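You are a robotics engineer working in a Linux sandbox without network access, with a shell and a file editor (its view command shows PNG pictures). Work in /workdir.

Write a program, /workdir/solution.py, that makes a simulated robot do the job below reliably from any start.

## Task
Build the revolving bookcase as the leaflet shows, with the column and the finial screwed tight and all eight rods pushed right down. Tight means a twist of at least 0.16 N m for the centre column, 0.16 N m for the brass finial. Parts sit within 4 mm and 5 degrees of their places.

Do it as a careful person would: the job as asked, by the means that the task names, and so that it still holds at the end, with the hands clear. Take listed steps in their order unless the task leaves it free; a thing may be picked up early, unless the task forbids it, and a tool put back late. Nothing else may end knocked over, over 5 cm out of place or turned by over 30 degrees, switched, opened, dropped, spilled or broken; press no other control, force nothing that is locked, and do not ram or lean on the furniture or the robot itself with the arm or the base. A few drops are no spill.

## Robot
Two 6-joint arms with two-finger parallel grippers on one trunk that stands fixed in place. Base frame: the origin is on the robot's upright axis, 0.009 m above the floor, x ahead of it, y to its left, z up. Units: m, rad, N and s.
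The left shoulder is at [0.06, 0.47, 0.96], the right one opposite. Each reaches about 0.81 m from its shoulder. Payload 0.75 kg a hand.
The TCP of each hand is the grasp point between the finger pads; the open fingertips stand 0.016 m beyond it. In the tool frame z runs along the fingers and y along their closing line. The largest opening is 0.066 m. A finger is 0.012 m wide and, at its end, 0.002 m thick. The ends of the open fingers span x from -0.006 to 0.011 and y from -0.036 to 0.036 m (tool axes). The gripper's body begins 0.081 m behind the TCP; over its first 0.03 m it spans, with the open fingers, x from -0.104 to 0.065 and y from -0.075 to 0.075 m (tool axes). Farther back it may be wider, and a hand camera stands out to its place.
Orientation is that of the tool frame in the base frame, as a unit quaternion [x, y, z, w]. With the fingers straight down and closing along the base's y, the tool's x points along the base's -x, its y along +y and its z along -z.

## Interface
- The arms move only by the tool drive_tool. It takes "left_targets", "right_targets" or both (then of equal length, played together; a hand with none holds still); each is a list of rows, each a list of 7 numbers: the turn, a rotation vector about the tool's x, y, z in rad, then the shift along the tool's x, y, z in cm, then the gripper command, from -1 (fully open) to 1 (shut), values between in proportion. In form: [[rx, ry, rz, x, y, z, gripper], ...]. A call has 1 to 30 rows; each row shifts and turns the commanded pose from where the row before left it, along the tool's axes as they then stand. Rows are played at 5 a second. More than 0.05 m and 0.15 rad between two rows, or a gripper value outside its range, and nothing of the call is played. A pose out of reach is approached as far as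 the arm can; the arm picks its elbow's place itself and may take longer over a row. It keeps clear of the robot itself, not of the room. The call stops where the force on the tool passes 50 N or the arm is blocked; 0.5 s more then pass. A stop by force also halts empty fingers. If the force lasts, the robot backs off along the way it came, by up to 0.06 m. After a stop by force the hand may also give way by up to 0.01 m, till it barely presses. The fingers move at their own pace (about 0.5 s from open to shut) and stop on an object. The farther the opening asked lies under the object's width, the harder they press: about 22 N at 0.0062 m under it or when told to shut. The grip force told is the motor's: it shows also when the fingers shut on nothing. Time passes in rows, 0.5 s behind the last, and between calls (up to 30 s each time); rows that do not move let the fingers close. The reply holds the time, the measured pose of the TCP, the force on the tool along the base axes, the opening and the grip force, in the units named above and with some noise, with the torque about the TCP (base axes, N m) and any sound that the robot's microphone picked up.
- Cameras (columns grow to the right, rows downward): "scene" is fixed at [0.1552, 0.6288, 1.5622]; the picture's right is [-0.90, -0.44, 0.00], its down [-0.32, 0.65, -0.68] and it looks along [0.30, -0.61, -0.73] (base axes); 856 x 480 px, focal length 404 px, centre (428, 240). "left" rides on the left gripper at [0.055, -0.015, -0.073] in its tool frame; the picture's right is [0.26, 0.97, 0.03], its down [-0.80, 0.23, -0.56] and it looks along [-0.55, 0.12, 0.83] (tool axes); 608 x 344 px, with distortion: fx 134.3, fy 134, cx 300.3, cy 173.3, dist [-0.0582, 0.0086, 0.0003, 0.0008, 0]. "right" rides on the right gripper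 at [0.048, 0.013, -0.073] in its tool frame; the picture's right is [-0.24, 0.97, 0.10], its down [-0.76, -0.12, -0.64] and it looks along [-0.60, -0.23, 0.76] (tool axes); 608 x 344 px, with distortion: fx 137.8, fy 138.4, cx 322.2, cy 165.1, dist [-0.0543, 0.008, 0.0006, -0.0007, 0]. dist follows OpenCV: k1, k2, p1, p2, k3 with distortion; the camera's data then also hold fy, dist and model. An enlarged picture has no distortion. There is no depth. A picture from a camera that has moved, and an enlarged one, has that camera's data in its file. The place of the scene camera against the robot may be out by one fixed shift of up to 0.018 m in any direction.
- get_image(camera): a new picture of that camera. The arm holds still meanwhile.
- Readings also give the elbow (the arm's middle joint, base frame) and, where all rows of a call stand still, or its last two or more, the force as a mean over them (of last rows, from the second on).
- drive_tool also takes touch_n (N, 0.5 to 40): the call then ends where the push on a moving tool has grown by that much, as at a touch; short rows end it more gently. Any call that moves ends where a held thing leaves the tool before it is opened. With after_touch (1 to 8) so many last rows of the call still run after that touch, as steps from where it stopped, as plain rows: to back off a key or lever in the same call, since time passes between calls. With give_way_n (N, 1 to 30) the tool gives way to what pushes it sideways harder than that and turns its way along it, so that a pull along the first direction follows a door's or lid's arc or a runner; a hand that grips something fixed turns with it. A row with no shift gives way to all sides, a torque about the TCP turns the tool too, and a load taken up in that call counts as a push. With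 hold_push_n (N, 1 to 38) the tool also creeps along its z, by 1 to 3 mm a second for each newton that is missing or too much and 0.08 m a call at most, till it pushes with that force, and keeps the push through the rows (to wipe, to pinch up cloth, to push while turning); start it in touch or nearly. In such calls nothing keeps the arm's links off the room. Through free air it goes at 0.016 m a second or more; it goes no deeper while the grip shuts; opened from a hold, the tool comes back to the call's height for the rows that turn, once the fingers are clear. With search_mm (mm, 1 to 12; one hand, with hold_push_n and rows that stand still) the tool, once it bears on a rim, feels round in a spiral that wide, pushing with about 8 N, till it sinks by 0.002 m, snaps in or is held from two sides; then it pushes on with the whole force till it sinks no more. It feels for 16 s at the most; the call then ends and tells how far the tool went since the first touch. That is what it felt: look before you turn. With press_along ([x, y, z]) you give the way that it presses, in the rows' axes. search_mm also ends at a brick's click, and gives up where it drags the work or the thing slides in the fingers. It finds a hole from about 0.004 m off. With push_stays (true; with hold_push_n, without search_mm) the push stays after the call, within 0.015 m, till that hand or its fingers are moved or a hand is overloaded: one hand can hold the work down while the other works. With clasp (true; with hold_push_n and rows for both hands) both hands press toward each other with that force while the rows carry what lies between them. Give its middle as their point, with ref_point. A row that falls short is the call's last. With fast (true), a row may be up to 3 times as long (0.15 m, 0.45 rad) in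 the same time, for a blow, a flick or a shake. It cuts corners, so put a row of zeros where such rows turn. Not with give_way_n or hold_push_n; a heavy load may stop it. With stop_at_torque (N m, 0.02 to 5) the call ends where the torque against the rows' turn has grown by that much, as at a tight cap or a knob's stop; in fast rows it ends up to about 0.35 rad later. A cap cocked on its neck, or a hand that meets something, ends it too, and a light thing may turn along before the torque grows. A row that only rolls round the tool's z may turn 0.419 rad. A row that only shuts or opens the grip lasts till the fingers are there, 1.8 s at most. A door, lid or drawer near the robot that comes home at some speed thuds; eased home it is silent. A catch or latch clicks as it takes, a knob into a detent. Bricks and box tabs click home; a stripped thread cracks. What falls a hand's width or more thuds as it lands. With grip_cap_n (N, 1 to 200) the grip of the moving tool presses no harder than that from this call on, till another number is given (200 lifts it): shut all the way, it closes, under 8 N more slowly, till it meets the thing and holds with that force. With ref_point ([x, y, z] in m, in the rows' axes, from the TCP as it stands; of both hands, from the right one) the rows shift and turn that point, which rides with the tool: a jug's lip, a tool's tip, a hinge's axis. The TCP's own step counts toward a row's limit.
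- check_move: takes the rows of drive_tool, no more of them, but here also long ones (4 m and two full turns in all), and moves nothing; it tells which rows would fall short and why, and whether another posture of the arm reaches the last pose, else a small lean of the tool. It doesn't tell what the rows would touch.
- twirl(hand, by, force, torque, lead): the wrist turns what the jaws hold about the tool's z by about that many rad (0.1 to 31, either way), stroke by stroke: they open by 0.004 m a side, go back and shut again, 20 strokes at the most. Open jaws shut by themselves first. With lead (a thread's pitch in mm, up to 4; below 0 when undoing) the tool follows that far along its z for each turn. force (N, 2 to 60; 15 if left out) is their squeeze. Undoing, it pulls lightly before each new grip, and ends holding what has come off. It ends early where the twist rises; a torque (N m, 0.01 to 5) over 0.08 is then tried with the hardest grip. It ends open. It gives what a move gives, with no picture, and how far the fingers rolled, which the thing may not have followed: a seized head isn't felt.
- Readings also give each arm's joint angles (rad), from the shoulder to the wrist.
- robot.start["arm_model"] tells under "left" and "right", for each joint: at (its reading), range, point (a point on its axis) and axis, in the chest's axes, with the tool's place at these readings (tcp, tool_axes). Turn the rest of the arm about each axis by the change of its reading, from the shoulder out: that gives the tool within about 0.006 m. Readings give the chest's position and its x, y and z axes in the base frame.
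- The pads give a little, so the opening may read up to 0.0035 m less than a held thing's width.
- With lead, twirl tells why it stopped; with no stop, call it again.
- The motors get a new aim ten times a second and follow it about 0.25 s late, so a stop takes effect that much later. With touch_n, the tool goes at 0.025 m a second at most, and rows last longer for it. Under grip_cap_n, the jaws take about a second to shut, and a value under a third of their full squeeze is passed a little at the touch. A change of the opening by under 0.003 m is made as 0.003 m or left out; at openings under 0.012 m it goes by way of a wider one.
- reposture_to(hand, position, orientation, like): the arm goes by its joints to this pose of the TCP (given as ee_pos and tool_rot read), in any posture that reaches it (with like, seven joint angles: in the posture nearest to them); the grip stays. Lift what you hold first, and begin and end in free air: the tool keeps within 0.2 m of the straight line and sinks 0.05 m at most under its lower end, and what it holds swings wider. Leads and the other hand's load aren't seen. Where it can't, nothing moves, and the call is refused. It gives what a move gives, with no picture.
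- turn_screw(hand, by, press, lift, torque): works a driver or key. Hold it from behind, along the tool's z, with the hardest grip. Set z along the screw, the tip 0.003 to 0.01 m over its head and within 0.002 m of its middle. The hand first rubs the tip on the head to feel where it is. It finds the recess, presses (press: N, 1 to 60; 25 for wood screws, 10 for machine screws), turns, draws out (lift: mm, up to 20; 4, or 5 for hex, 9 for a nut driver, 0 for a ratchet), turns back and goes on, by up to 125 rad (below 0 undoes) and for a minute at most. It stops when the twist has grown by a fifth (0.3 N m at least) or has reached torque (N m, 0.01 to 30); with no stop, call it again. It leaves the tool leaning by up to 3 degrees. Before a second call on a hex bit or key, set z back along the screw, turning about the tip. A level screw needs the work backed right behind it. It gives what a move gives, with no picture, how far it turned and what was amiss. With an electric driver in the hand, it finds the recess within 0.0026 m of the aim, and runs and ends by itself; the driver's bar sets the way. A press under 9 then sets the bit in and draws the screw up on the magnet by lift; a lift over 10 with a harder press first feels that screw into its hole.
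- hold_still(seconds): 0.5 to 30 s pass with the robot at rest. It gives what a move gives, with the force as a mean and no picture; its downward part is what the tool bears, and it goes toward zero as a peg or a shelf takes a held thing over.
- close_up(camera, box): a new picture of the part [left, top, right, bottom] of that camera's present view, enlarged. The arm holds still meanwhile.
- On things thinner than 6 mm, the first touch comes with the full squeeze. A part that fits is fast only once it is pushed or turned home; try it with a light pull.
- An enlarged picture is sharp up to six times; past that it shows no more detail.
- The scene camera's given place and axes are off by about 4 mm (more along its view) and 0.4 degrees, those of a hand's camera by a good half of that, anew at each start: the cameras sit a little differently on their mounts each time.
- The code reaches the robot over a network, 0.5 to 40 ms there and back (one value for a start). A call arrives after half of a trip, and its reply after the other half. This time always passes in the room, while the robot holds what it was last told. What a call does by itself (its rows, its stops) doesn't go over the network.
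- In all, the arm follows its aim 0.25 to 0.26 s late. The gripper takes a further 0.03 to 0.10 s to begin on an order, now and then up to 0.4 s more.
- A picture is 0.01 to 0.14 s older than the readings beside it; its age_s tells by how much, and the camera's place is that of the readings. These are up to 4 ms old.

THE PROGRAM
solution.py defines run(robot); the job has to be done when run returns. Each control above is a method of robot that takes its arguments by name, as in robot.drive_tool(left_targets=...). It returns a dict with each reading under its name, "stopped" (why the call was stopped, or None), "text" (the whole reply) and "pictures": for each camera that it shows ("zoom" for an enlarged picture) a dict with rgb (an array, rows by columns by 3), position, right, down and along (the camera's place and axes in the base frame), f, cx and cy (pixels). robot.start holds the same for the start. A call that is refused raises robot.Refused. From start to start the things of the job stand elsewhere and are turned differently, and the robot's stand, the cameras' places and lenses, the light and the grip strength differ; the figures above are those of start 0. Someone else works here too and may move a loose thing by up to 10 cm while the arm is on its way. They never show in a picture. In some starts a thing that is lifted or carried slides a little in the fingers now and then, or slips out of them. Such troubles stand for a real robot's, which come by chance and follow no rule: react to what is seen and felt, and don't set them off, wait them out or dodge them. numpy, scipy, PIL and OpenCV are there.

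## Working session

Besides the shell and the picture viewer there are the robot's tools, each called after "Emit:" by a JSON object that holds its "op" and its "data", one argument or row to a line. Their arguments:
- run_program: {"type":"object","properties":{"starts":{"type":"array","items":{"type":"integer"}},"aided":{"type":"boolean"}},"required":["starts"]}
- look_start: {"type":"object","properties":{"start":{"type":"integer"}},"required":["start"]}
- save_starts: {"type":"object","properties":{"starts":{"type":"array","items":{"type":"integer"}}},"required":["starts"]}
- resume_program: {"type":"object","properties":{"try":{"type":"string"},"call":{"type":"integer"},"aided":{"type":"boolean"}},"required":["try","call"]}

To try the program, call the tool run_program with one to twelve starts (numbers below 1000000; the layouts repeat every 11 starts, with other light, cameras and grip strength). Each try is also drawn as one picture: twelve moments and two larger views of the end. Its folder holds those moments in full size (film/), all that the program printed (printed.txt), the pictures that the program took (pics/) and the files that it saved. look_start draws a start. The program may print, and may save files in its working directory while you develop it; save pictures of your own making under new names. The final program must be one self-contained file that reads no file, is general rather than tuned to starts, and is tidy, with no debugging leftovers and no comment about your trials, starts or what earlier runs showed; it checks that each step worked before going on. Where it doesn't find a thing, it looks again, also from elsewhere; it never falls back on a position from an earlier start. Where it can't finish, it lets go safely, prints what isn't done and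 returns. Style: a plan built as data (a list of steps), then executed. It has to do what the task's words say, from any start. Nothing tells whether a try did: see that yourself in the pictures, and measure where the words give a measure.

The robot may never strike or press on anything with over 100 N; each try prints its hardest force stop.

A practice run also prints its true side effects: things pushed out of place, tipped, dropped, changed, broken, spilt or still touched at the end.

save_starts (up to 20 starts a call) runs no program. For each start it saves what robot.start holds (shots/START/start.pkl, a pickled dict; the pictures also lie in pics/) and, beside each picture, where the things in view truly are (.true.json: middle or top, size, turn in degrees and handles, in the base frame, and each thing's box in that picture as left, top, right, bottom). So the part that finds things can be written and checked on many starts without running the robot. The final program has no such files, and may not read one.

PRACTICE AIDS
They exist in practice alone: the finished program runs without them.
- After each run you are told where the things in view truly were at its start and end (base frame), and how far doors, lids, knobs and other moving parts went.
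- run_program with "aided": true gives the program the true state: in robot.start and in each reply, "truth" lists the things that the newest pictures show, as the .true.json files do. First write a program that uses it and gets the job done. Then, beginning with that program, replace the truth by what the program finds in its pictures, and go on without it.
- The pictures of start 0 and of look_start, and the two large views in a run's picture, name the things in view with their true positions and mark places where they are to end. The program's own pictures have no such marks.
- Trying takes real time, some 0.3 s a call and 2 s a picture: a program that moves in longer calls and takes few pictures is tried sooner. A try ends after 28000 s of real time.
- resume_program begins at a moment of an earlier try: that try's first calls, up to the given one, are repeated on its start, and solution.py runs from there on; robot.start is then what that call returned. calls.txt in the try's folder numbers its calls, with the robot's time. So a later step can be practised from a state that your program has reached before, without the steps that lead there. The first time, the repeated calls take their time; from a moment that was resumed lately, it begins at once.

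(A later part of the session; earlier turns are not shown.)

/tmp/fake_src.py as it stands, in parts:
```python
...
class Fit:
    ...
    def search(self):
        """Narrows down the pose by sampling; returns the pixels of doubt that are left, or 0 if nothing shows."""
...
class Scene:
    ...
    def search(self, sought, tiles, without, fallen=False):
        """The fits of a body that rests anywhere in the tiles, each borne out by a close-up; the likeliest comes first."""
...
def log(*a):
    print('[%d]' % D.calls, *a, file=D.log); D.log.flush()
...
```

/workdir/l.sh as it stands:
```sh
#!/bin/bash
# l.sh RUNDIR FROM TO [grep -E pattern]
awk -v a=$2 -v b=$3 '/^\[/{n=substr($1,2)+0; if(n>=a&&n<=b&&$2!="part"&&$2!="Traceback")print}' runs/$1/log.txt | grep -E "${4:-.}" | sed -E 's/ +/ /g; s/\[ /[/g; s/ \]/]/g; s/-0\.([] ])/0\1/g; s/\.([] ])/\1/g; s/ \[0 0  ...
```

```bash
cd /workdir && for d in runs/051_*; do n=$(basename $d); echo "== $n $(grep -c . $d/calls.txt)"; grep -E "STEP 23|skew" $d/log.txt | tail -3 | cut -c1-150; done; cat /tmp/tw3.py; cat z_dev.py | head -150
```

```text
== 051_start1012 2003
[1979]   skew 3.4
[1992]   skew 3.0
[2000]   skew 2.9
== 051_start1013 2149
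[2093] STEP 23 everything in its place t 3025 cpu 118
[2142]   skew -0.0
[2146]   skew 0.0
== 051_start1014 2124
[2060] STEP 23 everything in its place t 3002 cpu 120
[2117]   skew 0.3
[2121]   skew 0.3
== 051_start1015 2130
[2071]   skew 0.4
[2122]   skew 0.4
[2126]   skew 1.0
== 051_start1016 1915
[1863] STEP 23 everything in its place t 2667 cpu 124
[1908]   skew 0.0
[1912]   skew 0.0
== 051_start1017 2128
[2087]   skew -0.6
[2120]   skew -0.7
[2124]   skew -0.6
== 051_start1018 2283
[2222] STEP 23 everything in its place t 3122 cpu 157
[2277]   skew -0.1
[2281]   skew 0.1
== 051_start1019 2399
[2355] STEP 23 everything in its place t 3336 cpu 179
[2393]   skew -0.1
[2397]   skew 0.0
== 051_start1020 1923
[1874] STEP 23 everything in its place t 2827 cpu 143
[1917]   skew 1.1
[1921]   skew 1.1
== 051_start1021 2031
[1986]   skew 0.1
[2023]   skew 0.0
[2027]   skew 0.1
== 051_start1022 2053
[1984]   skew -0.5
[2046]   skew -0.5
[2050]   skew -0.4
== 051_start1028 2805
[2760]   skew -0.8
[2799]   skew -0.9
[2803]   skew -0.9
import glob,re,numpy as np
A={}
for f in sorted(glob.glob('/workdir/runs/04[0-2]_start*/log.txt')):
    st=None;o={}
    for l in open(f):
        m=re.search(r'STEP (\d+)',l)
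        if m: st=int(m[1])
        m=re.search(r'press \[ *([\d.-]+) +([\d.]+) *\] moved \[([^\]]*)\].*twist ([\d.-]+)',l)
        if m:
            d=np.hypot(*[float(x) for x in m[3].split()][:2]);t=float(m[4])
            o.setdefault(st,[]).append((float(m[1]),d,t))
            A.setdefault((st,float(m[1])>0,t>.13),[]).append(d)
    print(f.split('/')[-2][4:],' | '.join(' '.join('%.2f/%.0f'%(t,d) for F,d,t in v if t>.13).replace('0.','.') for v in o.values()))
for k,v in sorted(A.items()): print(k,len(v),np.round(np.percentile(v,[50,90,99,100]),1))


# ================================================================ development only
import pickle, time, traceback, os, base64, zlib, io
np.set_printoptions(precision=1, suppress=True, linewidth=220, legacy='1.25')
class D: setbacks = 0; calls = 0; t = 0; log = None; data = []; view = None; im = None; last = None; hist = []; quiet = None; resumed = False
class Abort(BaseException): pass
def log(*a):
    print('[%d]' % D.calls, *a, file=D.log); D.log.flush()
class Pk(pickle.Pickler):
    def persistent_id(s, o):
        if isinstance(o, type) and globals().get(o.__name__) is o and o.__name__ not in ('Rotation', 'ConvexHull'): return o.__name__
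        if type(o) is list:
            for k, v in SHAPES.items():
                if v is o: return 'SHAPES[%r]' % k
class Upk(pickle.Unpickler):
    def persistent_load(s, n): return OldHandle if n == 'Handle' else eval(n)
class OldHandle:
    def __new__(c, *a): return Handle(*(a[:2] + a[3:] if len(a) == 6 else a))
def checkpoint(i, job):
    with open('ck%04d.pkl' % D.calls, 'wb') as f: Pk(f).dump((i, D.calls, job))
def mm(v): return np.round(np.asarray(v) * 1000, 1)
class Proxy:
    def __getattr__(s, n):
        if n.startswith('__'): raise AttributeError(n)
        f = getattr(D.robot, n)
        if n in ('start', 'Refused'): return f
        def g(**k):
            D.calls += 1
            r = f(**k); D.t = r.get('time', D.t)
            if n not in ('close_up', 'get_image'):
                D.last = r
                std = ('ee_pos', 'tool_rot', 'ft_force', 'mean force', 'wrist_torque', 'gripper_width', 'grasp_force', 'joint angles', '_elbow', 'chest', 'joints allow', 'time:')
                x = [l for l in r['text'].split('\n') if l and not any(q in l for q in std)]
                if x or n != 'drive_tool': log('  !', n, {a: b for a, b in k.items() if 'targets' not in a}, x)
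            return r
        return g
def wrapm(cls, name, before=None, after=None):
    f = getattr(cls, name)
    def g(s, *a, **k):
        c = before(s, *a, **k) if before else None
        r = f(s, *a, **k)
        if after: after(s, r, c, *a, **k)
        return r
    setattr(cls, name, g)
def _obs(s, r, c, view, part, leeway=None):
    if view is None: return log('   obs', part.kind, 'out of sight')
    d = gap(part.frame, c)
    with open('obs.pkl', 'ab') as f: Pk(f).dump(dict(n=D.calls, k=view.k, cam=view.camera.name, gains=view.camera.gains, frame=view.frame, f=view.f, part=part.twin(part.frame), on=getattr(part.parent, 'kind', 'table' if part.parent is s.table else 'hand'), cov=s.belief.sighting(part, view.camera)[1], r=r, screens=[(b.kind, b.frame.astype('f4'), b.size) for b in s.screens(view.camera, part)]))
    log('   obs', view.camera.name, part.kind, 'hidden' if r is None else '%.2f' % r, ' '.join('(%.2f n%d s%.1f)' % x for x in D.hist), mm(d[:3]), d[3:] / DEG)
    if D.view is not view: D.view, D.im = view, np.clip(view.rgb, 0, 255).astype(np.uint8)[:, :, ::-1].copy()
    e = Edges(view, part, s.screens(view.camera, part), 7)
    for p, kd in zip(e.pixels, e.kind):
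        cv2.circle(D.im, tuple(int(x) for x in np.round(p * 16)), 14, [(0, 255, 0), (0, 255, 160), (255, 255, 0), (255, 0, 255)][int(kd)] if (r or 0) >= TRUSTED else (0, 0, 255), -1, cv2.LINE_AA, 4)
    cv2.putText(D.im, str(D.calls), (4, 18), 0, 0.6, (0, 255, 255), 2)
    cv2.imwrite('o%04d.jpg' % D.calls, D.im, [1, 85])
D.k = 0
wrapm(View, '__init__', lambda s, *a: (setattr(s, 'k', D.k), setattr(D, 'k', D.k + 1)))
def _pre(s, view, part, leeway=None):
    D.hist = []; return part.frame.copy()
wrapm(Scene, 'observe', _pre, _obs)
wrapm(Scene, 'fit', None, lambda s, r, c, *a: D.hist.append((r.support, r.count, r.surprise)))
wrapm(Scene, 'search', None, lambda s, r, c, b, *a, **k: log(' search', b.kind, *[('%.2f' % r.support, mm(r.found.place), round(r.found.yaw / DEG), round(tilt(r.found.frame) / DEG), round(r.found.size, 3)) for r in r[:2]]))
wrapm(Arm, 'send', lambda s, *a, **k: s.aim.copy(), lambda s, r, c, *a, **k: D.data.append(dict(n=D.calls, h=s.name, before=c, aim=s.aim.copy(), q=s.joints.copy(), f=s.force, tq=D.last[s.name + '_wrist_torque'], w=s.width, load=s.load and s.load.kind)))
wrapm(Arm, 'glide', None, lambda s, r, c, goal, *a, **k: D.quiet is None and log('  glide', s.name, mm(goal[:3, 3]), 'miss', mm(s.miss(goal, s.load and s.load.place)), gap(goal, s.tool.frame)[3:] / DEG, 'F', s.force, 'w', mm(s.width), '' if k.get('free', True) else 'contact'))
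wrapm(Arm, 'trim', lambda *a, **k: D.calls, lambda s, r, c, rider, target, *a, **k: log('  trim', D.calls - c, 'off', mm(rider.place - target)))
wrapm(Arm, 'sink', lambda s, *a, **k: (setattr(D, 'quiet', []), s.push), lambda s, r, c, goal, *a, **k: (log('  sink', r, k, 'miss', mm(s.miss(goal, s.load and s.load.place)), 'push %.0f' % c[1], [round(x) for x in D.quiet], 'F', s.force), setattr(D, 'quiet', None)))
wrapm(Arm, 'follow', None, lambda s, *a, **k: D.quiet is not None and D.quiet.append(s.push))
wrapm(Arm, 'jaws', lambda s, *a, **k: s.tool.place, lambda s, r, c, *a, **k: log('  jaws', s.name, mm(s.width), 'moved', mm(s.tool.place - c), 'F', s.force))
wrapm(Pilot, 'travel', lambda *a, **k: time.process_time(), lambda s, r, c, arm, goal, *a, **k: log(' travel', arm.name, mm(goal[:3, 3]), 'miss', mm(arm.miss(goal)), 'q', np.round(arm.joints / DEG), 'cpu %.1f' % (time.process_time() - c)))
wrapm(Hands, 'seize', lambda s, part, r, *a: log(' take', part.kind, mm(part.place), r.arm.name, round(r.cost, 2), 'dir', np.round(100 * r.hold[:3, 2]), mm(r.hold[:3, 3])))
wrapm(Hands, 'revolve', lambda s, parts, a: log(' revolve %.0f' % (a / DEG)))
wrapm(Arm, 'press', lambda s, *a, **k: s.tool.place, lambda s, r, c, *a, **k: log('  press', np.array(a), 'moved', mm(s.tool.place - c), 'F', s.force, 'twist', s.torque[2]))
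wrapm(Arm, 'yields', lambda s: s.force, lambda s, r, c: r and log('  YIELDS', c))
wrapm(Hands, 'release', lambda s, move, goal, *a: log('  release at', mm(move.arm.load.place - goal.place), 'tilt %.1f' % (tilt(move.arm.load.frame) / DEG)))
wrapm(Hands, 'examine', None, lambda s, r, c, p: log('  examined', p.kind, mm(p.offset[:3, 3] / p.size), 'tilt %.1f' % (tilt(p.frame) / DEG)))
def upgrade(job):
    job.__dict__.setdefault('wanted', None)
    for a in job.scene.arms: a.__dict__.setdefault('torque', np.zeros(3))
    if not hasattr(job.hands, 'posts'):
        job.hands.posts = {}; job.hands.focus = None if job.hands.site is None else (job.hands.site + np.outer([0.06, 0.22], EZ), job.scene.parts)
    job.__dict__.setdefault('berth', None); job.hands.__dict__.setdefault('lost', None); job.hands.__dict__.setdefault('girth', 0.01); job.hands.__dict__.setdefault('fumbled', []); job.hands.__dict__.setdefault('excess', 0.0)
    if job.hands.focus and len(job.hands.focus) == 2: job.hands.focus += (0.3,)
    if not hasattr(job.scene, 'mapped'):
        m = np.zeros(FINE_GRID.shape[:2], bool)
        if job.bare is not None: m[np.rint((job.bare[:, 1] + .8) / .004).astype(int), np.rint((job.bare[:, 0] - .17) / .004).astype(int)] = 1
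        job.scene.mapped = grown(m, 8)
def state(job):
    log('STATE size %.4f table %.1f' % (job.belief.size, 1000 * job.scene.height), 'site', job.site is not None and mm(job.site))
    for p in job.scene.parts:
        log('  part', p.kind, mm(p.place), 'yaw %.1f tilt %.1f' % (p.yaw / DEG, tilt(p.frame) / DEG), 'on', getattr(p.parent, 'kind', '-'), mm(p.offset[:3, 3] / job.belief.size))
def traced(i, step):
    def act(job, *a):
        if D.resumed: D.resumed = False; raise Setback('resumed')
        log('STEP', i, step.title, 't %.0f cpu %.0f' % (D.t, time.process_time())); D.job = job
        checkpoint(i, job)
        try: return step.action(job, *a)
        except Setback as e:
            log('SETBACK', e, ' <- '.join(f.name for f in traceback.extract_tb(e.__traceback__)[::-1] if f.name != 'g'))
            checkpoint(i, job)
            D.setbacks += 1
            if D.setbacks > STRICT: raise Abort(str(e))
            raise
        except Exception:
            log('BUG', traceback.format_exc()); checkpoint(i, job); raise
    return step._replace(action=act)
_run, _Job = run, Job
def run(robot):
    global PLAN
    D.robot, D.log, first = robot, open('log.txt', 'w'), 0
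    if RESUME:
        first, D.calls, job = Upk(io.BytesIO(zlib.decompress(base64.b64decode(RESUME)))).load()
        Job.__init__ = lambda s, r: s.__dict__.update(job.__dict__)
        D.job = job; upgrade(job)
    if FIRST: first = FIRST
    if 'extra' in globals() or LAST < 99: Job.stand_down = lambda s: 0
    PLAN = [traced(i, s) for i, s in enumerate(PLAN)][first:LAST]
    try:
        _run(Proxy())
        if 'extra' in globals(): extra(D.job)
    except (Exception, Abort) as e:
        log(traceback.format_exc()); print('FAILED', repr(e))
    finally:
        checkpoint(first + len(PLAN), D.job) if not os.path.exists('ck%04d.pkl' % D.calls) else 0
        state(D.job); pickle.dump(D.data, open('data.pkl', 'wb')); log('END t %.0f cpu %.0f' % (D.t, time.process_time()))
wrapm(Hands, 'right', lambda s, part: (lambda r: log(' right', mm(part.place), r.arm.name, round(r.cost, 2), 'dir', np.round(100 * (part.frame @ r.hold)[:3, 2]), mm(r.hold[:3, 3]), 'q', np.round(r.arm.linkage.solve(part.frame @ r.hold) / DEG)))(s.flank(part)))
wrapm(Hands, 'gauge', None, lambda s, r, c, p, *a: log('  gauged', p.kind, mm(p.offset[:3, 3] / p.size), 'tilt %.1f' % (tilt(p.offset) / DEG)))
wrapm(Hands, 'shortfall', None, lambda s, r, c, *a: log('  shortfall', mm(r)))
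wrapm(Hands, 'review', None, lambda s, r, c, *a: len(s.boards) > 1 and log('  skew %.1f' % (D.job.skew / DEG)))
_recover = Job.recover
def _rec(job):
    try: _recover(job)
    except Exception as e:
        log('SETBACK in recover' if isinstance(e, Setback) else 'BUG ' + traceback.format_exc(), e, ' <- '.join(f.name for f in traceback.extract_tb(e.__traceback__)[::-1] if f.name != 'g'))
        D.setbacks += 3
        if D.setbacks > STRICT: raise Abort(str(e))
        raise
Job.recover = _rec
def _sk(s, sought, tiles, *a, **k):
    if k.get('fallen'):
        with open('seek%04d.pkl' % D.calls, 'wb') as f: Pk(f).dump((D.job, sought, [(v.k, v.camera.name, v.frame, v.f, c) for v, c in tiles]))
    return time.process_time()
wrapm(Scene, 'search', _sk, lambda s, r, c, *a, **k: k and log(' search cpu %.0f' % (time.process_time() - c)))
wrapm(Job, 'relay', lambda s, part, *a: log(' relay', part.kind))
wrapm(Job, 'stow', lambda s, part, *a: log(' stow', part.kind))
```

```bash
cd /workdir && ./l.sh 051_start1012 800 2003 "STEP|SETB|skew|revolve|release|gauged" | awk '{printf "%s | ", $0} END{print ""}' | cut -c1-6000; echo; ./l.sh 051_start1012 1900 2003 | grep -v "obs .* rod\|obs .* partition" | cut -c1-130
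```

```text
[851] release at [.4 1.7 -.4] tilt 1.0 | [860] gauged partition [-49.3 -17.6 -33.7] tilt .4 | [860] STEP 12 partitions upright t 1392 cpu 103 | [861] gauged partition [44.8 25.4 7.7] tilt .1 | [862] gauged partition [-25.9 44.5 6.6] tilt .2 | [865] gauged partition [-44.7 -25.8 6.8] tilt .2 | [866] gauged partition [25.7 -44.6 6.9] tilt .3 | [866] STEP 13 top board on the pin t 1392 cpu 104 | [919] release at [1.3 1.4 -.9] tilt .6 | [927] skew .1 | [928] STEP 14 rod 1 pushed down t 1487 cpu 106 | [998] release at [.9 -.9 -3.7] tilt 1.0 | [1009] skew .6 | [1012] gauged rod [97.9 97.9 7.3] tilt .6 | [1012] STEP 15 rod 2 pushed down t 1594 cpu 109 | [1086] release at [-.1 -3.5 -2.2] tilt .8 | [1094] skew .9 | [1097] gauged rod [97.7 56.7 7.8] tilt .6 | [1097] STEP 16 rod 3 pushed down t 1692 cpu 112 | [1097] revolve -89 | [1115] skew 2.4 | [1123] skew .8 | [1194] release at [-.7 7.3 -1.6] tilt .4 | [1202] skew .6 | [1205] gauged rod [-56.5 97.4 8.2] tilt .3 | [1205] STEP 17 rod 4 pushed down t 1840 cpu 116 | [1275] release at [1.8 -6.9 -2.1] tilt 2.1 | [1284] skew .5 | [1287] gauged rod [-97.8 97.2 8.8] tilt .6 | [1287] STEP 18 rod 5 pushed down t 1933 cpu 119 | [1287] revolve -94 | [1306] skew 1.9 | [1314] skew .8 | [1383] release at [-2 3.9 -.6] tilt 1.4 | [1390] skew .9 | [1393] gauged rod [-98.1 -56.8 9.5] tilt .5 | [1393] STEP 19 rod 6 pushed down t 2084 cpu 124 | [1467] release at [-.5 .3 -2.1] tilt .6 | [1477] skew .0 | [1480] gauged rod [-97.5 -98.4 8.9] tilt .3 | [1480] STEP 20 rod 7 pushed down t 2186 cpu 127 | [1480] revolve -91 | [1499] skew 1.9 | [1509] skew 1.3 | [1585] release at [.9 -.1 -.8] tilt .3 | [1592] skew .6 | [1599] gauged rod [56.6 -98.1 10] tilt .2 | [1599] STEP 21 rod 8 pushed down t 2359 cpu 131 | [1610] SETBACK stopped in row 16 (right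 hand): the held thing left the tool; the commanded pose is now the measured one send <- follow <- glide <- settle <- take <- fetch | [1612] skew .5 | [1619] skew .5 | [1621] STEP 21 rod 8 pushed down t 2391 cpu 133 | [1684] release at [1.8 -6.5 -2.6] tilt 1.6 | [1693] skew .6 | [1696] gauged rod [98.3 -97.9 9.2] tilt .5 | [1696] STEP 22 finial screwed tight t 2472 cpu 136 | [1720] skew .6 | [1732] skew .6 | [1766] skew .0 | [1793] skew -.1 | [1821] skew -.0 | [1848] skew -.0 | [1874] skew -.0 | [1903] skew -.0 | [1926] skew 3.4 | [1927] STEP 23 everything in its place t 2852 cpu 142 | [1928] gauged partition [44.7 25.8 7] tilt .3 | [1941] gauged partition [-26.1 45.1 6] tilt .1 | [1950] gauged partition [-44.4 -25 7.2] tilt .2 | [1953] gauged partition [25.7 -44.2 5.8] tilt .2 | [1955] gauged rod [56 -97.9 10.5] tilt 1.7 | [1958] gauged rod [-56.7 98.6 8.6] tilt 1.8 | [1960] gauged rod [-97.8 -57.1 10.4] tilt 2.0 | [1962] gauged rod [98 98.5 8.4] tilt 2.7 | [1964] gauged rod [-97.7 -97.9 10.3] tilt 2.5 | [1966] gauged rod [98 57 8.9] tilt 2.2 | [1968] gauged rod [97.7 -97.7 10.2] tilt 2.6 | [1971] gauged rod [-97.5 98.4 9.4] tilt 2.4 | [1975] skew 3.5 | [1979] skew 3.4 | [1979] revolve 0 | [1992] skew 3.0 | [2000] skew 2.9 | 

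[1901] obs scene shelf .82 (.82 n283 s.4) [.1 -.1 0]
[1901] obs right shelf .86 (.86 n132 s1.2) [-.1 .2 0]
[1903] obs scene top .96 (.96 n331 s1.1) [-.1 -.1 0]
[1903] obs right top .93 (.93 n177 s.8) [0 -.1 0]
[1903] skew -.0
[1904] obs right finial hidden (.00 n0 s.0)
[1905] obs left finial .96 (.96 n168 s.9) [.1 .1 .3]
[1906] glide left [341.1 30.8 984.6] miss [-.3 -.2 -.1] [-.2 -.1 -.1] F [3.6 -5.1 1.6] w 54.1 
[1908] trim 2 off [-.2 -.7 .4]
[1909] jaws left 27.5 moved [.1 -.2 .9] F [-3.6 5 -.3]
[1910] press [0 .4] moved [0 0 -.1] F [2.4 -3 5.1] twist .0
[1911] press [0 .4] moved [-.1 .1 -.1] F [1.7 -3.3 5.8] twist .02
[1912] press [0 .4] moved [-.1 .1 -.1] F [-.4 .2 2.3] twist .06
[1913] press [0 .4] moved [0 .1 0] F [-.1 0 1.7] twist .04
[1914] press [0 .4] moved [0 .1 -.1] F [2.2 -4.2 4.9] twist .06
[1915] press [0 .4] moved [-.2 -.1 -.1] F [2.6 -4.4 3.5] twist .01
[1916] press [0 .4] moved [.1 -.1 -.1] F [2 -3.5 4.5] twist .02
[1917] press [0 .4] moved [0 .1 0] F [2.2 -3.3 .8] twist .03
[1918] press [0 .4] moved [.1 0 -.1] F [-.2 -.6 -.2] twist .08
[1919] press [0 .4] moved [0 -.1 0] F [1.5 -2.5 -.2] twist .32
[1921] jaws left 53.4 moved F [-.1 .3 -1.1]
[1922] glide left [340.8 30 1033.3] miss [-.3 -.8 -.9] [.1 0 -.6] F [-3.8 5.3 -2.7] w 53.4 
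[1924] obs scene shelf .81 (.81 n282 s.5) [.2 -.2 0] [0 0 -.1]
[1924] obs right shelf .84 (.84 n132 s1.1) [-.1 .2 0]
[1926] obs scene top .85 (.85 n377 s2.9) [-.1 .1 0] [0 0 -3.4]
[1926] obs right top .93 (.93 n182 s.9) [0 -.1 0]
[1926] skew 3.4
[1927] obs left finial .95 (.95 n179 s1.2) [-.1 .3 -.4] [.1 0 0]
[1927] examined finial [-.1 .1 158.1] tilt .1
[1927] STEP 23 everything in its place t 2852 cpu 142
[1928] gauged partition [44.7 25.8 7] tilt .3
[1933] travel left [435 186.9 927.7] miss [.9 2.6 -1.4] q [-13 28 101 -76 75 126] cpu .0
[1936] travel left [203.9 227.5 1115.1] miss [2.4 -1.5 -3.6] q [-39 -38 121 -32 66 21] cpu .0
[1937] travel right [304.8 -134.6 1031.7] miss [3.8 1.1 1.5] q [51 -12 118 12 34 -12] cpu .0
[1939] travel right [395.8 -245.3 885.8] miss [-.4 -3.6 1.3] q [8 45 92 69 103 -119] cpu .0
[1940] travel left [426.5 194.1 919.5] miss [3.2 2.3 8.7] q [-12 28 108 -80 73 134] cpu .0
[1941] gauged partition [-26.1 45.1 6] tilt .1
[1949] travel left [184.4 93.9 944.6] miss [-3.7 -1.6 3.3] q [-96 17 114 62 77 -116] cpu .1
[1950] gauged partition [-44.4 -25 7.2] tilt .2
[1953] gauged partition [25.7 -44.2 5.8] tilt .2
[1955] gauged rod [56 -97.9 10.5] tilt 1.7
[1958] gauged rod [-56.7 98.6 8.6] tilt 1.8
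[1960] gauged rod [-97.8 -57.1 10.4] tilt 2.0
[1962] gauged rod [98 98.5 8.4] tilt 2.7
[1964] gauged rod [-97.7 -97.9 10.3] tilt 2.5
[1966] gauged rod [98 57 8.9] tilt 2.2
[1968] gauged rod [97.7 -97.7 10.2] tilt 2.6
[1971] gauged rod [-97.5 98.4 9.4] tilt 2.4
[1973] obs scene shelf .81 (.81 n282 s.3) [0 -.1 0] [0 0 .1]
[1973] obs right shelf .90 (.90 n154 s.6) [-.1 -.1 0]
[1975] obs scene top .96 (.96 n400 s2.3) [-.1 .2 0]
[1975] obs right top .94 (.94 n170 s1.7) [0 .2 0]
[1975] skew 3.5
[1977] obs scene shelf .81 (.81 n286 s.3) [.1 -.2 0]
[1977] obs left shelf .54 (.54 n55 s.9) (.56 n55 s.9)
[1979] obs scene top .96 (.96 n400 s2.1) [-.1 .1 0] [0 0 .1]
[1979] obs left top .89 (.89 n78 s1.2) [-.1 -.1 .1]
[1979] skew 3.4
[1979] revolve 0
[1979] take rod [281.8 151.5 776.4] left .38 dir [-17 -4 -98] [-.7 -.2 188.6]
[1980] travel left [289.5 154.2 1014.8] miss [-.4 -.2 6.1] q [-50 1 100 -8 72 16] cpu .0
[1982] glide left [290.2 154.9 999.6] miss [-.4 .5 1.2] [-.3 .2 -.1] F [2.2 -2.5 .8] w 33.4 
[1984] glide left [290.3 154.9 968.5] miss [.4 -.3 4.4] [-.3 -.3 -.2] F [.1 -.4 1.5] w 33.4 
[1986] trim 1 off [-.5 .2 -1]
[1987] jaws left 12.5 moved [.1 -.9 -.1] F [-1.8 1.9 -.2]
[1990] obs scene shelf .81 (.81 n286 s.4) [.1 -.2 0]
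[1990] obs right shelf .88 (.88 n153 s.6) [-.1 -.1 0]
[1992] obs scene top .98 (.98 n392 s2.0) [-.1 .1 0] [0 0 .4]
[1992] obs right top .96 (.96 n170 s1.5) [0 .1 0]
[1992] skew 3.0
[1993] trim 1 off [0 -.3 0]
[1995] jaws left 34.2 moved [-.2 .4 .1] F [-.8 1 -1]
[1996] glide left [289.9 155 1003.3] miss [.3 -.5 -.8] [-.2 -.4 -.2] F [.2 -.3 -1.9] w 34.2 
[1998] obs scene shelf .81 (.81 n287 s.4) [.1 -.2 0]
[1998] obs right shelf .89 (.89 n153 s.6) [-.1 0 0]
[2000] obs scene top .98 (.98 n399 s2.0) [-.1 .1 0] [0 0 .1]
[2000] obs right top .96 (.96 n170 s1.4) [0 .1 0]
[2000] skew 2.9
[2001] travel left [80.9 230.9 1020] miss [.3 -2 -1.1] q [-84 -24 121 -2 82 2] cpu .0
[2003] travel right [80.9 -230.9 1020] miss [-.4 .8 4.1] q [84 -22 120 2 82 0] cpu .0
[2003] STATE size .9739 table 731.5 site [341.9 32 731.5]
[2003] END t 2956 cpu 146
```

```bash
cd /workdir && cat > /tmp/sk.py <<'E'
import glob,re
for f in sorted(glob.glob('/workdir/runs/0[3-5]*_start*/log.txt')):
    st=None;o={22:[],23:[]};tw=[]
    for l in open(f):
        m=re.search(r'STEP (\d+)',l)
        if m: st=int(m[1])
        if st in o:
            m=re.search(r'skew ([\d.-]+)',l)
            if m: o[st].append(m[1])
            if 'revolve' in l: o[st].append('R')
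            m=re.search(r'twist ([\d.-]+)',l)
            if m and float(m[1])>.15: tw.append(m[1])
    if o[23]: print(f.split('/')[-2],' '.join(o[22][-2:]),'|',' '.join(o[23]),'|',' '.join(tw))
E
timeout 100 python3 /tmp/sk.py
```

```text
039_start199 0.1 0.2 | -0.2 0.0 -0.1 0.0 -0.0 0.0 -0.0 0.1 -0.0 0.0 -0.0 0.0 -0.1 0.0 | 
039_start299 -0.1 -0.0 | -0.1 -0.0 -0.1 -0.5 | 
039_start300 0.0 0.1 | -0.1 0.0 0.1 -0.1 | 
039_start301 0.1 0.0 | 0.0 0.0 -0.0 0.0 -0.0 0.0 -0.0 0.0 -0.0 0.0 -0.0 0.0 -0.0 0.0 | 
039_start302 0.3 0.3 | R 1.9 0.9 1.0 0.9 0.9 0.9 0.9 0.8 0.8 0.9 0.8 1.3 1.2 1.6 1.6 1.7 | 
039_start303 -0.0 -0.0 | R -0.3 -0.0 -0.0 -0.1 -0.1 -0.1 | 
039_start304 0.1 0.1 | 0.0 0.1 0.1 -0.4 | 
039_start305 -0.2 -0.3 | R 1.1 0.3 0.5 0.3 0.3 0.1 | 
039_start306 0.1 0.1 | 0.2 0.2 0.1 -0.1 | 
039_start307 0.1 0.2 | R 1.7 1.3 1.2 1.3 1.3 1.3 0.6 | 
041_start406 -0.2 -0.3 | -0.2 -0.0 | 0.29 0.57
041_start495 0.0 0.1 | R -1.1 -0.5 -0.2 -0.2 R 1.1 0.5 0.3 R -0.8 1.4 0.8 0.7 0.7 | 0.3 0.28 0.4
041_start496 0.0 -0.0 | -0.0 0.1 | 0.53 0.49 0.26
041_start497 -0.2 -0.0 | R -0.4 0.6 0.7 R 1.3 1.1 1.0 1.0 1.0 | 0.19 0.51
041_start498 -0.3 -0.2 | 0.0 0.2 R -0.6 -0.4 0.1 0.3 0.2 0.3 | 0.25 0.83
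041_start499 -0.2 -0.0 | R 0.5 0.5 0.1 0.2 0.0 0.3 | 0.24 0.23 0.3
041_start500 0.1 -0.0 | -0.1 0.3 | 0.61 0.61
041_start501 -0.2 0.3 | R -1.1 -0.4 -0.5 R 0.5 0.9 0.4 R 0.7 0.6 0.7 0.9 0.9 | 0.31 0.37
041_start502 -0.0 -0.1 | 0.0 -0.0 | 0.21 0.29 0.22
041_start503 0.1 0.1 | 0.2 R -0.7 0.1 0.2 0.1 2.1 R -0.2 -0.1 | 0.29 0.33
041_start504 0.0 0.0 | 0.1 -0.1 R -0.3 -0.2 0.0 -0.2 -0.2 -0.1 0.8 | 0.32 0.18 0.28 0.18 0.49 0.35 0.24
041_start505 -0.1 0.2 | R -2.2 -0.5 -0.4 -0.5 -0.4 | 0.33 0.43 0.29 0.51
042_start1000 -0.2 -0.1 | -0.1 0.0 | 0.39
042_start1001 0.1 0.1 | 0.1 0.1 | 0.34
042_start1002 0.2 1.8 | 1.9 1.9 R 1.2 1.0 | 0.58
042_start1003 0.1 0.9 | 0.8 0.8 | 0.23 0.21 0.53
042_start1004 0.2 0.4 | R -0.5 -0.3 -0.0 0.1 0.1 | 0.58
042_start1005 -0.1 0.0 | 0.1 0.1 -0.0 0.1 -0.1 0.1 0.1 0.2 0.2 0.2 | 0.25 0.29
042_start1007 0.1 0.4 | 0.2 R 1.0 0.5 0.2 R -0.7 -0.4 -0.3 -0.1 -0.1 -0.1 | 0.33
042_start1008 0.0 0.0 | 0.0 0.1 | 0.76
042_start1009 0.0 0.2 | R -0.3 -0.6 -0.4 -0.4 -0.5 | 0.22 0.18 0.32
042_start1011 -0.0 0.3 | -0.0 0.0 0.0 | 0.63
050_start1010 0.0 0.1 | R -1.5 -0.8 -0.4 -0.5 -0.5 | 0.36
051_start1012 -0.0 3.4 | 3.5 3.4 R 3.0 2.9 | 0.32
051_start1013 -0.2 -0.0 | -0.0 0.0 | 0.53
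051_start1014 0.1 0.3 | 0.3 0.3 | 0.25 0.35
051_start1015 1.1 0.8 | 0.7 0.5 0.5 0.4 0.4 1.0 | 0.16 0.25 0.22 0.16 0.34
051_start1016 -0.0 -0.0 | 0.0 0.0 | 0.29
051_start1017 0.0 0.1 | 0.0 0.1 R -1.2 -1.2 -0.6 -0.7 -0.6 | 0.22 0.47
051_start1018 -0.1 -0.0 | -0.1 0.1 | 0.19 0.29
051_start1019 -0.1 -0.0 | -0.1 0.0 | 0.29
051_start1020 0.1 1.1 | 1.1 1.1 | 0.19 0.33
051_start1021 0.1 0.0 | R 2.0 0.2 -0.0 0.1 0.0 0.1 | 0.17 0.2 0.39
051_start1022 0.0 0.1 | R -1.4 -0.6 -0.5 -0.5 -0.4 | 0.2 0.52
051_start1028 -0.0 0.1 | R 1.2 0.5 0.2 R -1.0 -0.8 -0.3 -0.3 -0.3 -0.8 -0.9 -0.9 | 0.21 0.57
```

```bash
cd /workdir && cat src/e_arm.py; sed -n 1,110p src/b_shapes.py
```

```text
# ---------------------------------------------------------------- cameras and arms

PLAY = np.array([2.7, 19, 6, 2, 4, 3.5]) * 1e-3
STIFFNESS = np.array([200.0, 300, 230, 80, 100, 20])
STRAIN = np.array([2.8, 8.5, 6.0])
JOINT_STOPS = JOINT_RANGE[0] - [0.1, 0.1, 0.14, 0.1, 0.1, 0.06], JOINT_RANGE[1] + 0.04
SHOULDER, ROLL = np.eye(6)[[1, 5]]
WIDEST = 66 * MM
TREMOR = spread(0.2, 0.05)
FINGER_BALLS = MM * np.array([(3, 2, 11, 5.5), (2, 6, 0, 8), (1, 10, -14, 12), (-8, 13, -31, 12), (8, 13, -31, 12),
                              (-15, 16, -50, 13), (16, 16, -50, 13), (0, 16, -66, 16)])
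HAND_BALLS = MM * np.array([(0, y, -91, 22) for y in (-57, -28, 0, 28, 57)]
                           + [(-88, 0, -117, 32), (-40, 0, -112, 28), (0, 0, -125, 33), (0, 0, -165, 42), (0, 0, -200, 40)])


class Setback(Exception):
    """Something went wrong that another try may mend."""


def picture_frame(picture):
    return pose(picture["position"], squared_up([picture["right"], picture["down"], picture["along"]]))


class Camera(Node):
    def __init__(self, name, picture, offset, parent=None):
        super().__init__(offset, parent)
        self.name, self.gains = name, colour_cast(picture["rgb"])
        self.f, self.centre = float(picture["f"]), np.array([picture["cx"], picture["cy"]], float)
        self.size, self.barrel = np.array(picture["rgb"].shape[1::-1]), picture.get("dist", (0, 0))[:2]

    def pixels(self, points):
        local = apply(inverse(self.frame), points)
        flat = local[:, :2] / np.maximum(local[:, 2:], np.linalg.norm(local[:, :2], axis=1, keepdims=True) / 3)
        square = (flat ** 2).sum(1, keepdims=True)
        return self.centre + self.f * flat * (1 + self.barrel[0] * square + self.barrel[1] * square ** 2)

    def box(self, points, margin):
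        """The part of the picture that holds the points with a margin in metres, or None."""
        padded = (np.asarray(points)[:, None] + margin * np.r_[np.eye(3), -np.eye(3)]).reshape(-1, 3)
        pixels = self.pixels(padded).clip(np.maximum(self.centre - 1.3 * self.f, 0), np.minimum(self.centre + 1.3 * self.f, self.size))
        if np.ptp(pixels, axis=0).min() < 2:
            return None
        half = np.maximum(np.ptp(pixels, axis=0), self.size / 6) / 2
        middle = np.clip((pixels.min(0) + pixels.max(0)) / 2, half, self.size - half)
        return [int(round(v)) for v in (*(middle - half), *(middle + half))]


class Arm:
    """Drives one arm. Its joints are soft and trail their aim, so every aim leads by the play and the sag."""

    def __init__(self, robot, name, belief):
        self.robot, self.name, self.belief = robot, name, belief
        self.side = 1 if name == "left" else -1
        self.shoulder = np.array([0.06, 0.47 * self.side, 0.96])
        self.nominal = Linkage(self.shoulder)
        self.linkage = belief.add(Linkage(self.shoulder), np.r_[0.015, 0.012, 0.012, 0.04, 0.035, 0.05, spread(5, [0.3, 0.3, 0])])
        self.tool = belief.add(Node(np.eye(4), self.linkage), TREMOR)
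        picture = robot.start["pictures"][name]
        read = pose(robot.start[name + "_ee_pos"], Rotation.from_quat(robot.start[name + "_tool_rot"]).as_matrix())
        self.mount = inverse(read) @ picture_frame(picture)
        self.camera = belief.add(Camera(name, picture, self.mount, self.tool), spread(2.5, 0.3))
        self.gaze = self.mount[:3, :3] @ unit([0, -min(0.55, 95 / self.camera.f), 1])
        self.read(robot.start)
        self.aim, self.opening, self.load = self.joints, WIDEST, None

    @property
    def joints(self):
        return self.linkage.joints

    def read(self, reply):
        axes = Rotation.from_quat(reply[self.name + "_tool_rot"]).as_matrix()
        self.read_pose(pose(reply[self.name + "_ee_pos"], axes))
        self.width = float(reply[self.name + "_gripper_width"])
        self.force = np.array(reply.get(self.name + "_mean force", reply[self.name + "_ft_force"]), float)
        self.torque = np.array(reply[self.name + "_wrist_torque"], float)
        self.tool.offset = np.eye(4)
        self.belief.reset(self.tool, TREMOR)

    def read_pose(self, frame):
        """Notes the joints for a pose; that of a stretched arm may read a little beyond its reach."""
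        inward = unit(self.shoulder - apply(frame, -HAND_LENGTH * EZ))
        joints = self.nominal.solve(shifted(frame, np.outer(np.arange(30) * MM, inward)))
        self.linkage.read(joints[np.isfinite(joints).all(1)][0])

    def balls(self, joints, opening):
        """Middles and radii of spheres that cover the arm, fingers first, for rows of joints."""
        elbow, _, tool = self.linkage.chain(joints)
        one = FINGER_BALLS + [0, opening / 2, 0, 0]
        hand = np.vstack([one, one * [1, -1, 1, 1], HAND_BALLS, np.r_[self.mount[:3, 3] - 6 * MM * EZ, 15 * MM]])
        middles = np.einsum("nij,mj->nmi", tool[:, :3, :3], hand[:, :3]) + tool[:, None, :3, 3]
        wrist, share = tool[:, :3, 3] - HAND_LENGTH * tool[:, :3, 2], np.arange(6)[:, None] / 6
        links = [elbow[:, None] + share * (end - elbow)[:, None] for end in (wrist, self.shoulder)]
        return np.concatenate([middles] + links, 1), np.r_[hand[:, 3], np.full(12, 0.042)]

    def bodies(self):
        """The arm as shapes that hide things from a camera; the hand comes first."""
        tool, elbow = self.tool.frame, self.linkage.chain(self.joints)[0]
        wrist = apply(tool, -HAND_LENGTH * EZ)
        return [Body("finger", tool @ pose(EY * self.width / 2)), Body("thumb", tool @ pose(-EY * self.width / 2)), Body("palm", tool),
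                Body("link", pose(wrist, swing(EZ, unit(elbow - wrist)))), Body("link", pose(self.shoulder - 0.3 * EZ)),
                Body("link", pose(self.shoulder, swing(EZ, unit(elbow - self.shoulder))))]

    @property
    def levers(self):
        """How the tool shifts for each joint's turn."""
        return self.linkage.jacobian(self.joints, self.tool.place)[:3]

    @property
    def push(self):
        """The force with which the tool bears down, as the shoulder feels it."""
        return self.levers[:, 1] @ self.force / self.levers[2, 1]

    def follow(self, path, trust=0.6, stride=6 * MM):
        """Passes through rows of joints. Where they come to rest tells, as far as trusted, where the aim really lies."""
        if not np.isfinite(path).all() or norm(path[-1] - np.clip(path[-1], *JOINT_STOPS)) > 0.02:
            raise Setback("a pose is out of reach")
        firm = np.maximum(1 - 3e-3 / PLAY, 0)
        lead = np.clip((self.aim - self.joints) / PLAY, -firm, firm)
        start, before, aims = self.joints, self.joints, []
        for joints in path:
            moving = np.abs(joints - before) > 0.5e-3
            lead, before = np.where(moving, np.sign(joints - before), lead), np.where(moving, joints, before)
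            aims += [start + lead * PLAY] * (not aims) + [joints + lead * PLAY]
        self.send(aims + aims[-1:] * 2, stride)
        slack = np.where((self.joints - start) * lead > 1.5e-3, lead, np.clip((self.aim - self.joints) / PLAY, -1, 1))
        self.aim = self.aim + trust * (self.joints + slack * PLAY - self.aim)

    def send(self, aims, stride=6 * MM, sway=0.145):
        rows, frame = [], self.nominal.forward(self.aim)
        for aim in aims:
            self.aim = np.clip(aim, *JOINT_STOPS)
            step = gap(self.nominal.forward(self.aim), frame)
            count = 1 + int(max(norm(step[:3]) / stride, norm(step[3:]) / sway))
            for _ in range(count):
                shift, spin = (step / count).reshape(2, 3) @ frame[:3, :3]
                rows.append([float(v) for v in (*spin, *(100 * shift), np.clip(1 - 2 * self.opening / WIDEST, -1, 1))])
                frame = nudged(frame, step / count)
        for first in range(0, len(rows), 30):
            try:
                reply = self.robot.drive_tool(**{self.name + "_targets": rows[first:first + 30]})
                self.read(reply)
                short = "out of reach" in reply["text"] and norm(gap(frame, self.nominal.forward(self.joints))[:3]) > 30 * MM
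                trouble = reply["stopped"] or short and "the arm falls short"
            except self.robot.Refused as refusal:
                trouble = str(refusal) or "the move was refused"
            if trouble:
                self.aim = self.joints
                raise Setback(trouble)

    def glide(self, goal, pace=5 * MM, free=True):
        """Moves the tool along a straight line."""
        start = self.tool.frame
        step = gap(goal, start)
        count = 1 + int(max(norm(step[:3]), 0.15 * norm(step[3:])) / pace)
        self.follow(self.linkage.solve(np.array([nudged(start, step * k / count) for k in range(1, count + 1)])), 0.6 * free)

    def miss(self, goal, point=None):
        """How far a point that rides with the tool is from where the goal would have it."""
        point = self.tool.place if point is None else point
        return apply(goal @ inverse(self.tool.frame), point) - point

    def yields(self):
        """Gives way, and tells so, if the joints bear more than friction and a carried part explain."""
        torques = np.r_[self.force, self.torque] @ self.linkage.jacobian(self.joints, self.tool.place)
        strained = (np.abs(torques[:3]) > STRAIN).any()
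        if strained:
            self.ease()
        return strained

    def settle(self, goal, tolerance=2 * MM, rider=None):
        """Glides to a pose in free air and corrects until the tool, or a node that rides on it, is there."""
        for attempt in range(6):
            self.glide(goal)
            if self.yields():
                raise Setback("the hand met something")
            if norm(self.miss(goal, rider and rider.place) * [1, 1, 0.5]) < tolerance * (1 + 0.15 * attempt):
                return
        if norm(self.miss(goal)) > 15 * MM:
            raise Setback("the arm does not get there")

    def trim(self, rider, target, drop=0.0, tolerance=0.35 * MM):
        """Leaves the wrist still and lines a rider up so that the shoulder alone drops it onto the target."""
        for attempt in range(14):
            levers = self.linkage.jacobian(self.joints, rider.place)[:3, :3]
            turns = np.linalg.solve(levers, target + drop * levers[:, 1] / levers[2, 1] - rider.place)
            errors = np.abs(turns) * np.linalg.norm(levers - np.outer(levers[:, 1], levers[2] / levers[2, 1]), axis=0)
            wanted = errors > tolerance * (1 + 0.08 * attempt)
            rise = rider.place[2] + wanted[2] * turns[2] * levers[2, 2] - target[2] - drop
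            wanted[1], turns[1] = abs(rise) > 1.5 * MM + 0.2 * drop, -rise / levers[2, 1]
            if not wanted.any() or self.yields():
                return
            self.follow([self.joints + np.r_[turns * wanted, 0, 0, 0]])

    def sink(self, goal, force=8.0, swinging=False):
        """Goes down to a pose in short stages, or by the shoulder alone to its height; tells whether nothing stopped it."""
        calm, height = self.push, self.tool.place[2]
        while self.tool.place[2] > goal[2, 3] + 0.5 * MM:
            give = self.levers[2, 1] ** 2 / STIFFNESS[1]
            if self.push > calm + force or self.tool.place[2] - height > 12 * MM + 1.5 * force * give:
                return False
            height -= np.clip(self.tool.place[2] - goal[2, 3], 3 * give, (5 if swinging else 8) * give)
            if swinging:
                self.follow([self.joints + SHOULDER * (height - self.tool.place[2]) / self.levers[2, 1]], 0, 2 * MM)
            else:
                self.glide(shifted(goal, (height - goal[2, 3]) * EZ), 3 * MM, free=False)
        return True

    def press(self, force, roll=0.0):
        """Bears straight down, or pulls up, on something fixed, and then rolls the hand."""
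        torques = -force * self.levers[2] * [0, 1, 1, 0, 0, 0]
        aim = self.joints + np.sign(torques) * PLAY + torques / STIFFNESS
        self.send([aim] + [aim + roll * ROLL] * 2, 3 * MM, 0.06)

    def ease(self):
        """Takes all strain off the joints."""
        self.send([self.joints] * 2)

    def jaws(self, opening):
        self.opening = opening
        self.send([self.aim] * 4)


# ---------------------------------------------------------------- shapes (in mm, at nominal size)

RED, OAK, PINE, BRASS, POLISHED, IRON, STEEL, GLARE, HOLLOW, HAND = range(10)
WOODS = RED, OAK, PINE
OUTLINE, OVERLAP, CREASE, RIM = range(4)


def edge_rows(points, tangents, outward, kind, material):
    """Edge samples as rows: point, tangent, outward direction, kind of edge, material."""
    rows = np.empty((len(points), 11))
    rows[:, :3], rows[:, 3:6], rows[:, 6:9], rows[:, 9], rows[:, 10] = points, tangents, outward, kind, material
    return rows


def line_rows(a, b, outward, kind, material, spacing):
    count = int(np.clip(round(norm(b - a) / spacing), 0, 160))
    share = (np.arange(count) + 0.5) / max(count, 1)
    return edge_rows(a + share[:, None] * (b - a), unit(b - a), outward, kind, material)


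def outside(excess):
    """Signed distance from a box, given by how much a point exceeds it along each axis."""
    return np.linalg.norm(np.maximum(excess, 0), axis=-1) + np.minimum(excess.max(-1), 0)


class Block:
    """A box with bevelled edges."""

    def __init__(self, low, high, material, bevel=1.0):
        self.low, self.high = np.array(low, float), np.array(high, float)
        self.material, self.bevel = material, bevel

    def corners(self):
        return np.array([np.where([i & 1, i & 2, i & 4], self.high, self.low) for i in range(8)])

    def skin(self):
        ticks = [np.linspace(a, b, 2 + int((b - a) / 24)) for a, b in zip(self.low, self.high)]
        return np.stack(np.meshgrid(*ticks), -1).reshape(-1, 3)

    def distance(self, points):
        return outside(np.maximum(self.low - points, points - self.high))

    def edges(self, eye, spacing):
        middle, half = (self.low + self.high) / 2, (self.high - self.low) / 2 - self.bevel
        rows = []
        for k in range(3):
            along, first, second = np.roll(np.eye(3), -k, axis=0)
            for a, b in ((first, second), (first, -second), (-first, second), (-first, -second)):
                core = middle + (a + b) * half
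                faces = [face for face in (a, b) if (eye - core) @ face > self.bevel]
                if faces:
                    outward = unit(np.cross(along, eye - core))
                    outward *= np.sign(outward @ (a + b)) or 1
                    kind, bulge = (OUTLINE, outward) if len(faces) == 1 else (CREASE, unit(a + b))
                    grazing = unit(eye - core) @ min(faces, key=lambda face: face @ outward) < 0.2
                    ends = core + self.bevel * bulge + np.outer([-1, 1], along * half)
                    rows.append(line_rows(*ends, outward, kind, GLARE if grazing else self.material, spacing))
        return rows

    def hit(self, eye, rays):
        rays = np.where(np.abs(rays) < 1e-12, 1e-12, rays)
        a, b = (self.low - eye) / rays, (self.high - eye) / rays
        near, far = np.minimum(a, b).max(1), np.maximum(a, b).min(1)
        return np.where((near < far) & (near > 0), near, np.inf), np.full(len(rays), self.material)


class Turned:
    """A solid of revolution about z; the profile lists radius, height and the material from there on."""

    def __init__(self, *profile):
        self.r, self.z, self.material = np.array(profile, float).T
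        self.normal = unit(np.c_[np.diff(self.z), -np.diff(self.r)])

    def corners(self):
        ring = np.array([heading(a) for a in np.arange(8) * np.pi / 4])
        return np.concatenate([r * ring + z * EZ for r, z in zip(self.r, self.z)])

    def skin(self):
        heights = np.linspace(self.z.min(), self.z.max(), 2 + int(np.ptp(self.z) / 15))[1:-1]
        return np.concatenate([self.corners(), heights[:, None] * EZ])

    def distance(self, points):
        flat = np.c_[np.hypot(points[:, 0], points[:, 1]), points[:, 2]][:, None]
        start, run = np.c_[self.r, self.z][:-1], np.c_[np.diff(self.r), np.diff(self.z)]
        share = np.clip(((flat - start) * run).sum(-1) / (run * run).sum(-1), 0, 1)
        nearest = np.linalg.norm(flat - start - share[..., None] * run, axis=-1).min(1)
        solid = self.material != HOLLOW
        return np.where(flat[:, 0, 0] < np.interp(points[:, 2], self.z[solid], self.r[solid], 0, 0), -nearest, nearest)

    def edges(self, eye, spacing):
        away, facing = max(norm(eye[:2]), 1e-6), bearing(eye)
        rows = []
        for i, (out, up) in enumerate(self.normal):
            if out > 0.05 and self.material[i] != HOLLOW:
                limit = (self.r[i] - up / out * (eye[2] - self.z[i])) / away
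                for side in (1, -1) if abs(limit) < 1 else ():
                    radial = heading(facing + side * np.arccos(limit))
                    a, b = (self.r[j] * radial + self.z[j] * EZ for j in (i, i + 1))
                    grazing = norm(np.cross(unit(eye - a), unit(b - a))) ** 2 * spacing < 0.08 * self.r[i] * (self.material[i] == RED)
                    rows.append(line_rows(a, b, out * radial + up * EZ, OUTLINE, GLARE if grazing else self.material[i], spacing))
            if i and self.r[i] > 0 and self.normal[i - 1, 0] * up - self.normal[i - 1, 1] * out > 0:
                rows.append(self.ridge(i, eye, spacing))
        return rows

    def ridge(self, i, eye, spacing):
        count = int(np.clip(2 * np.pi * self.r[i] / spacing, 8, 240))
        angle = np.arange(count) * 2 * np.pi / count
        radial = np.c_[np.cos(angle), np.sin(angle), np.zeros(count)]
```

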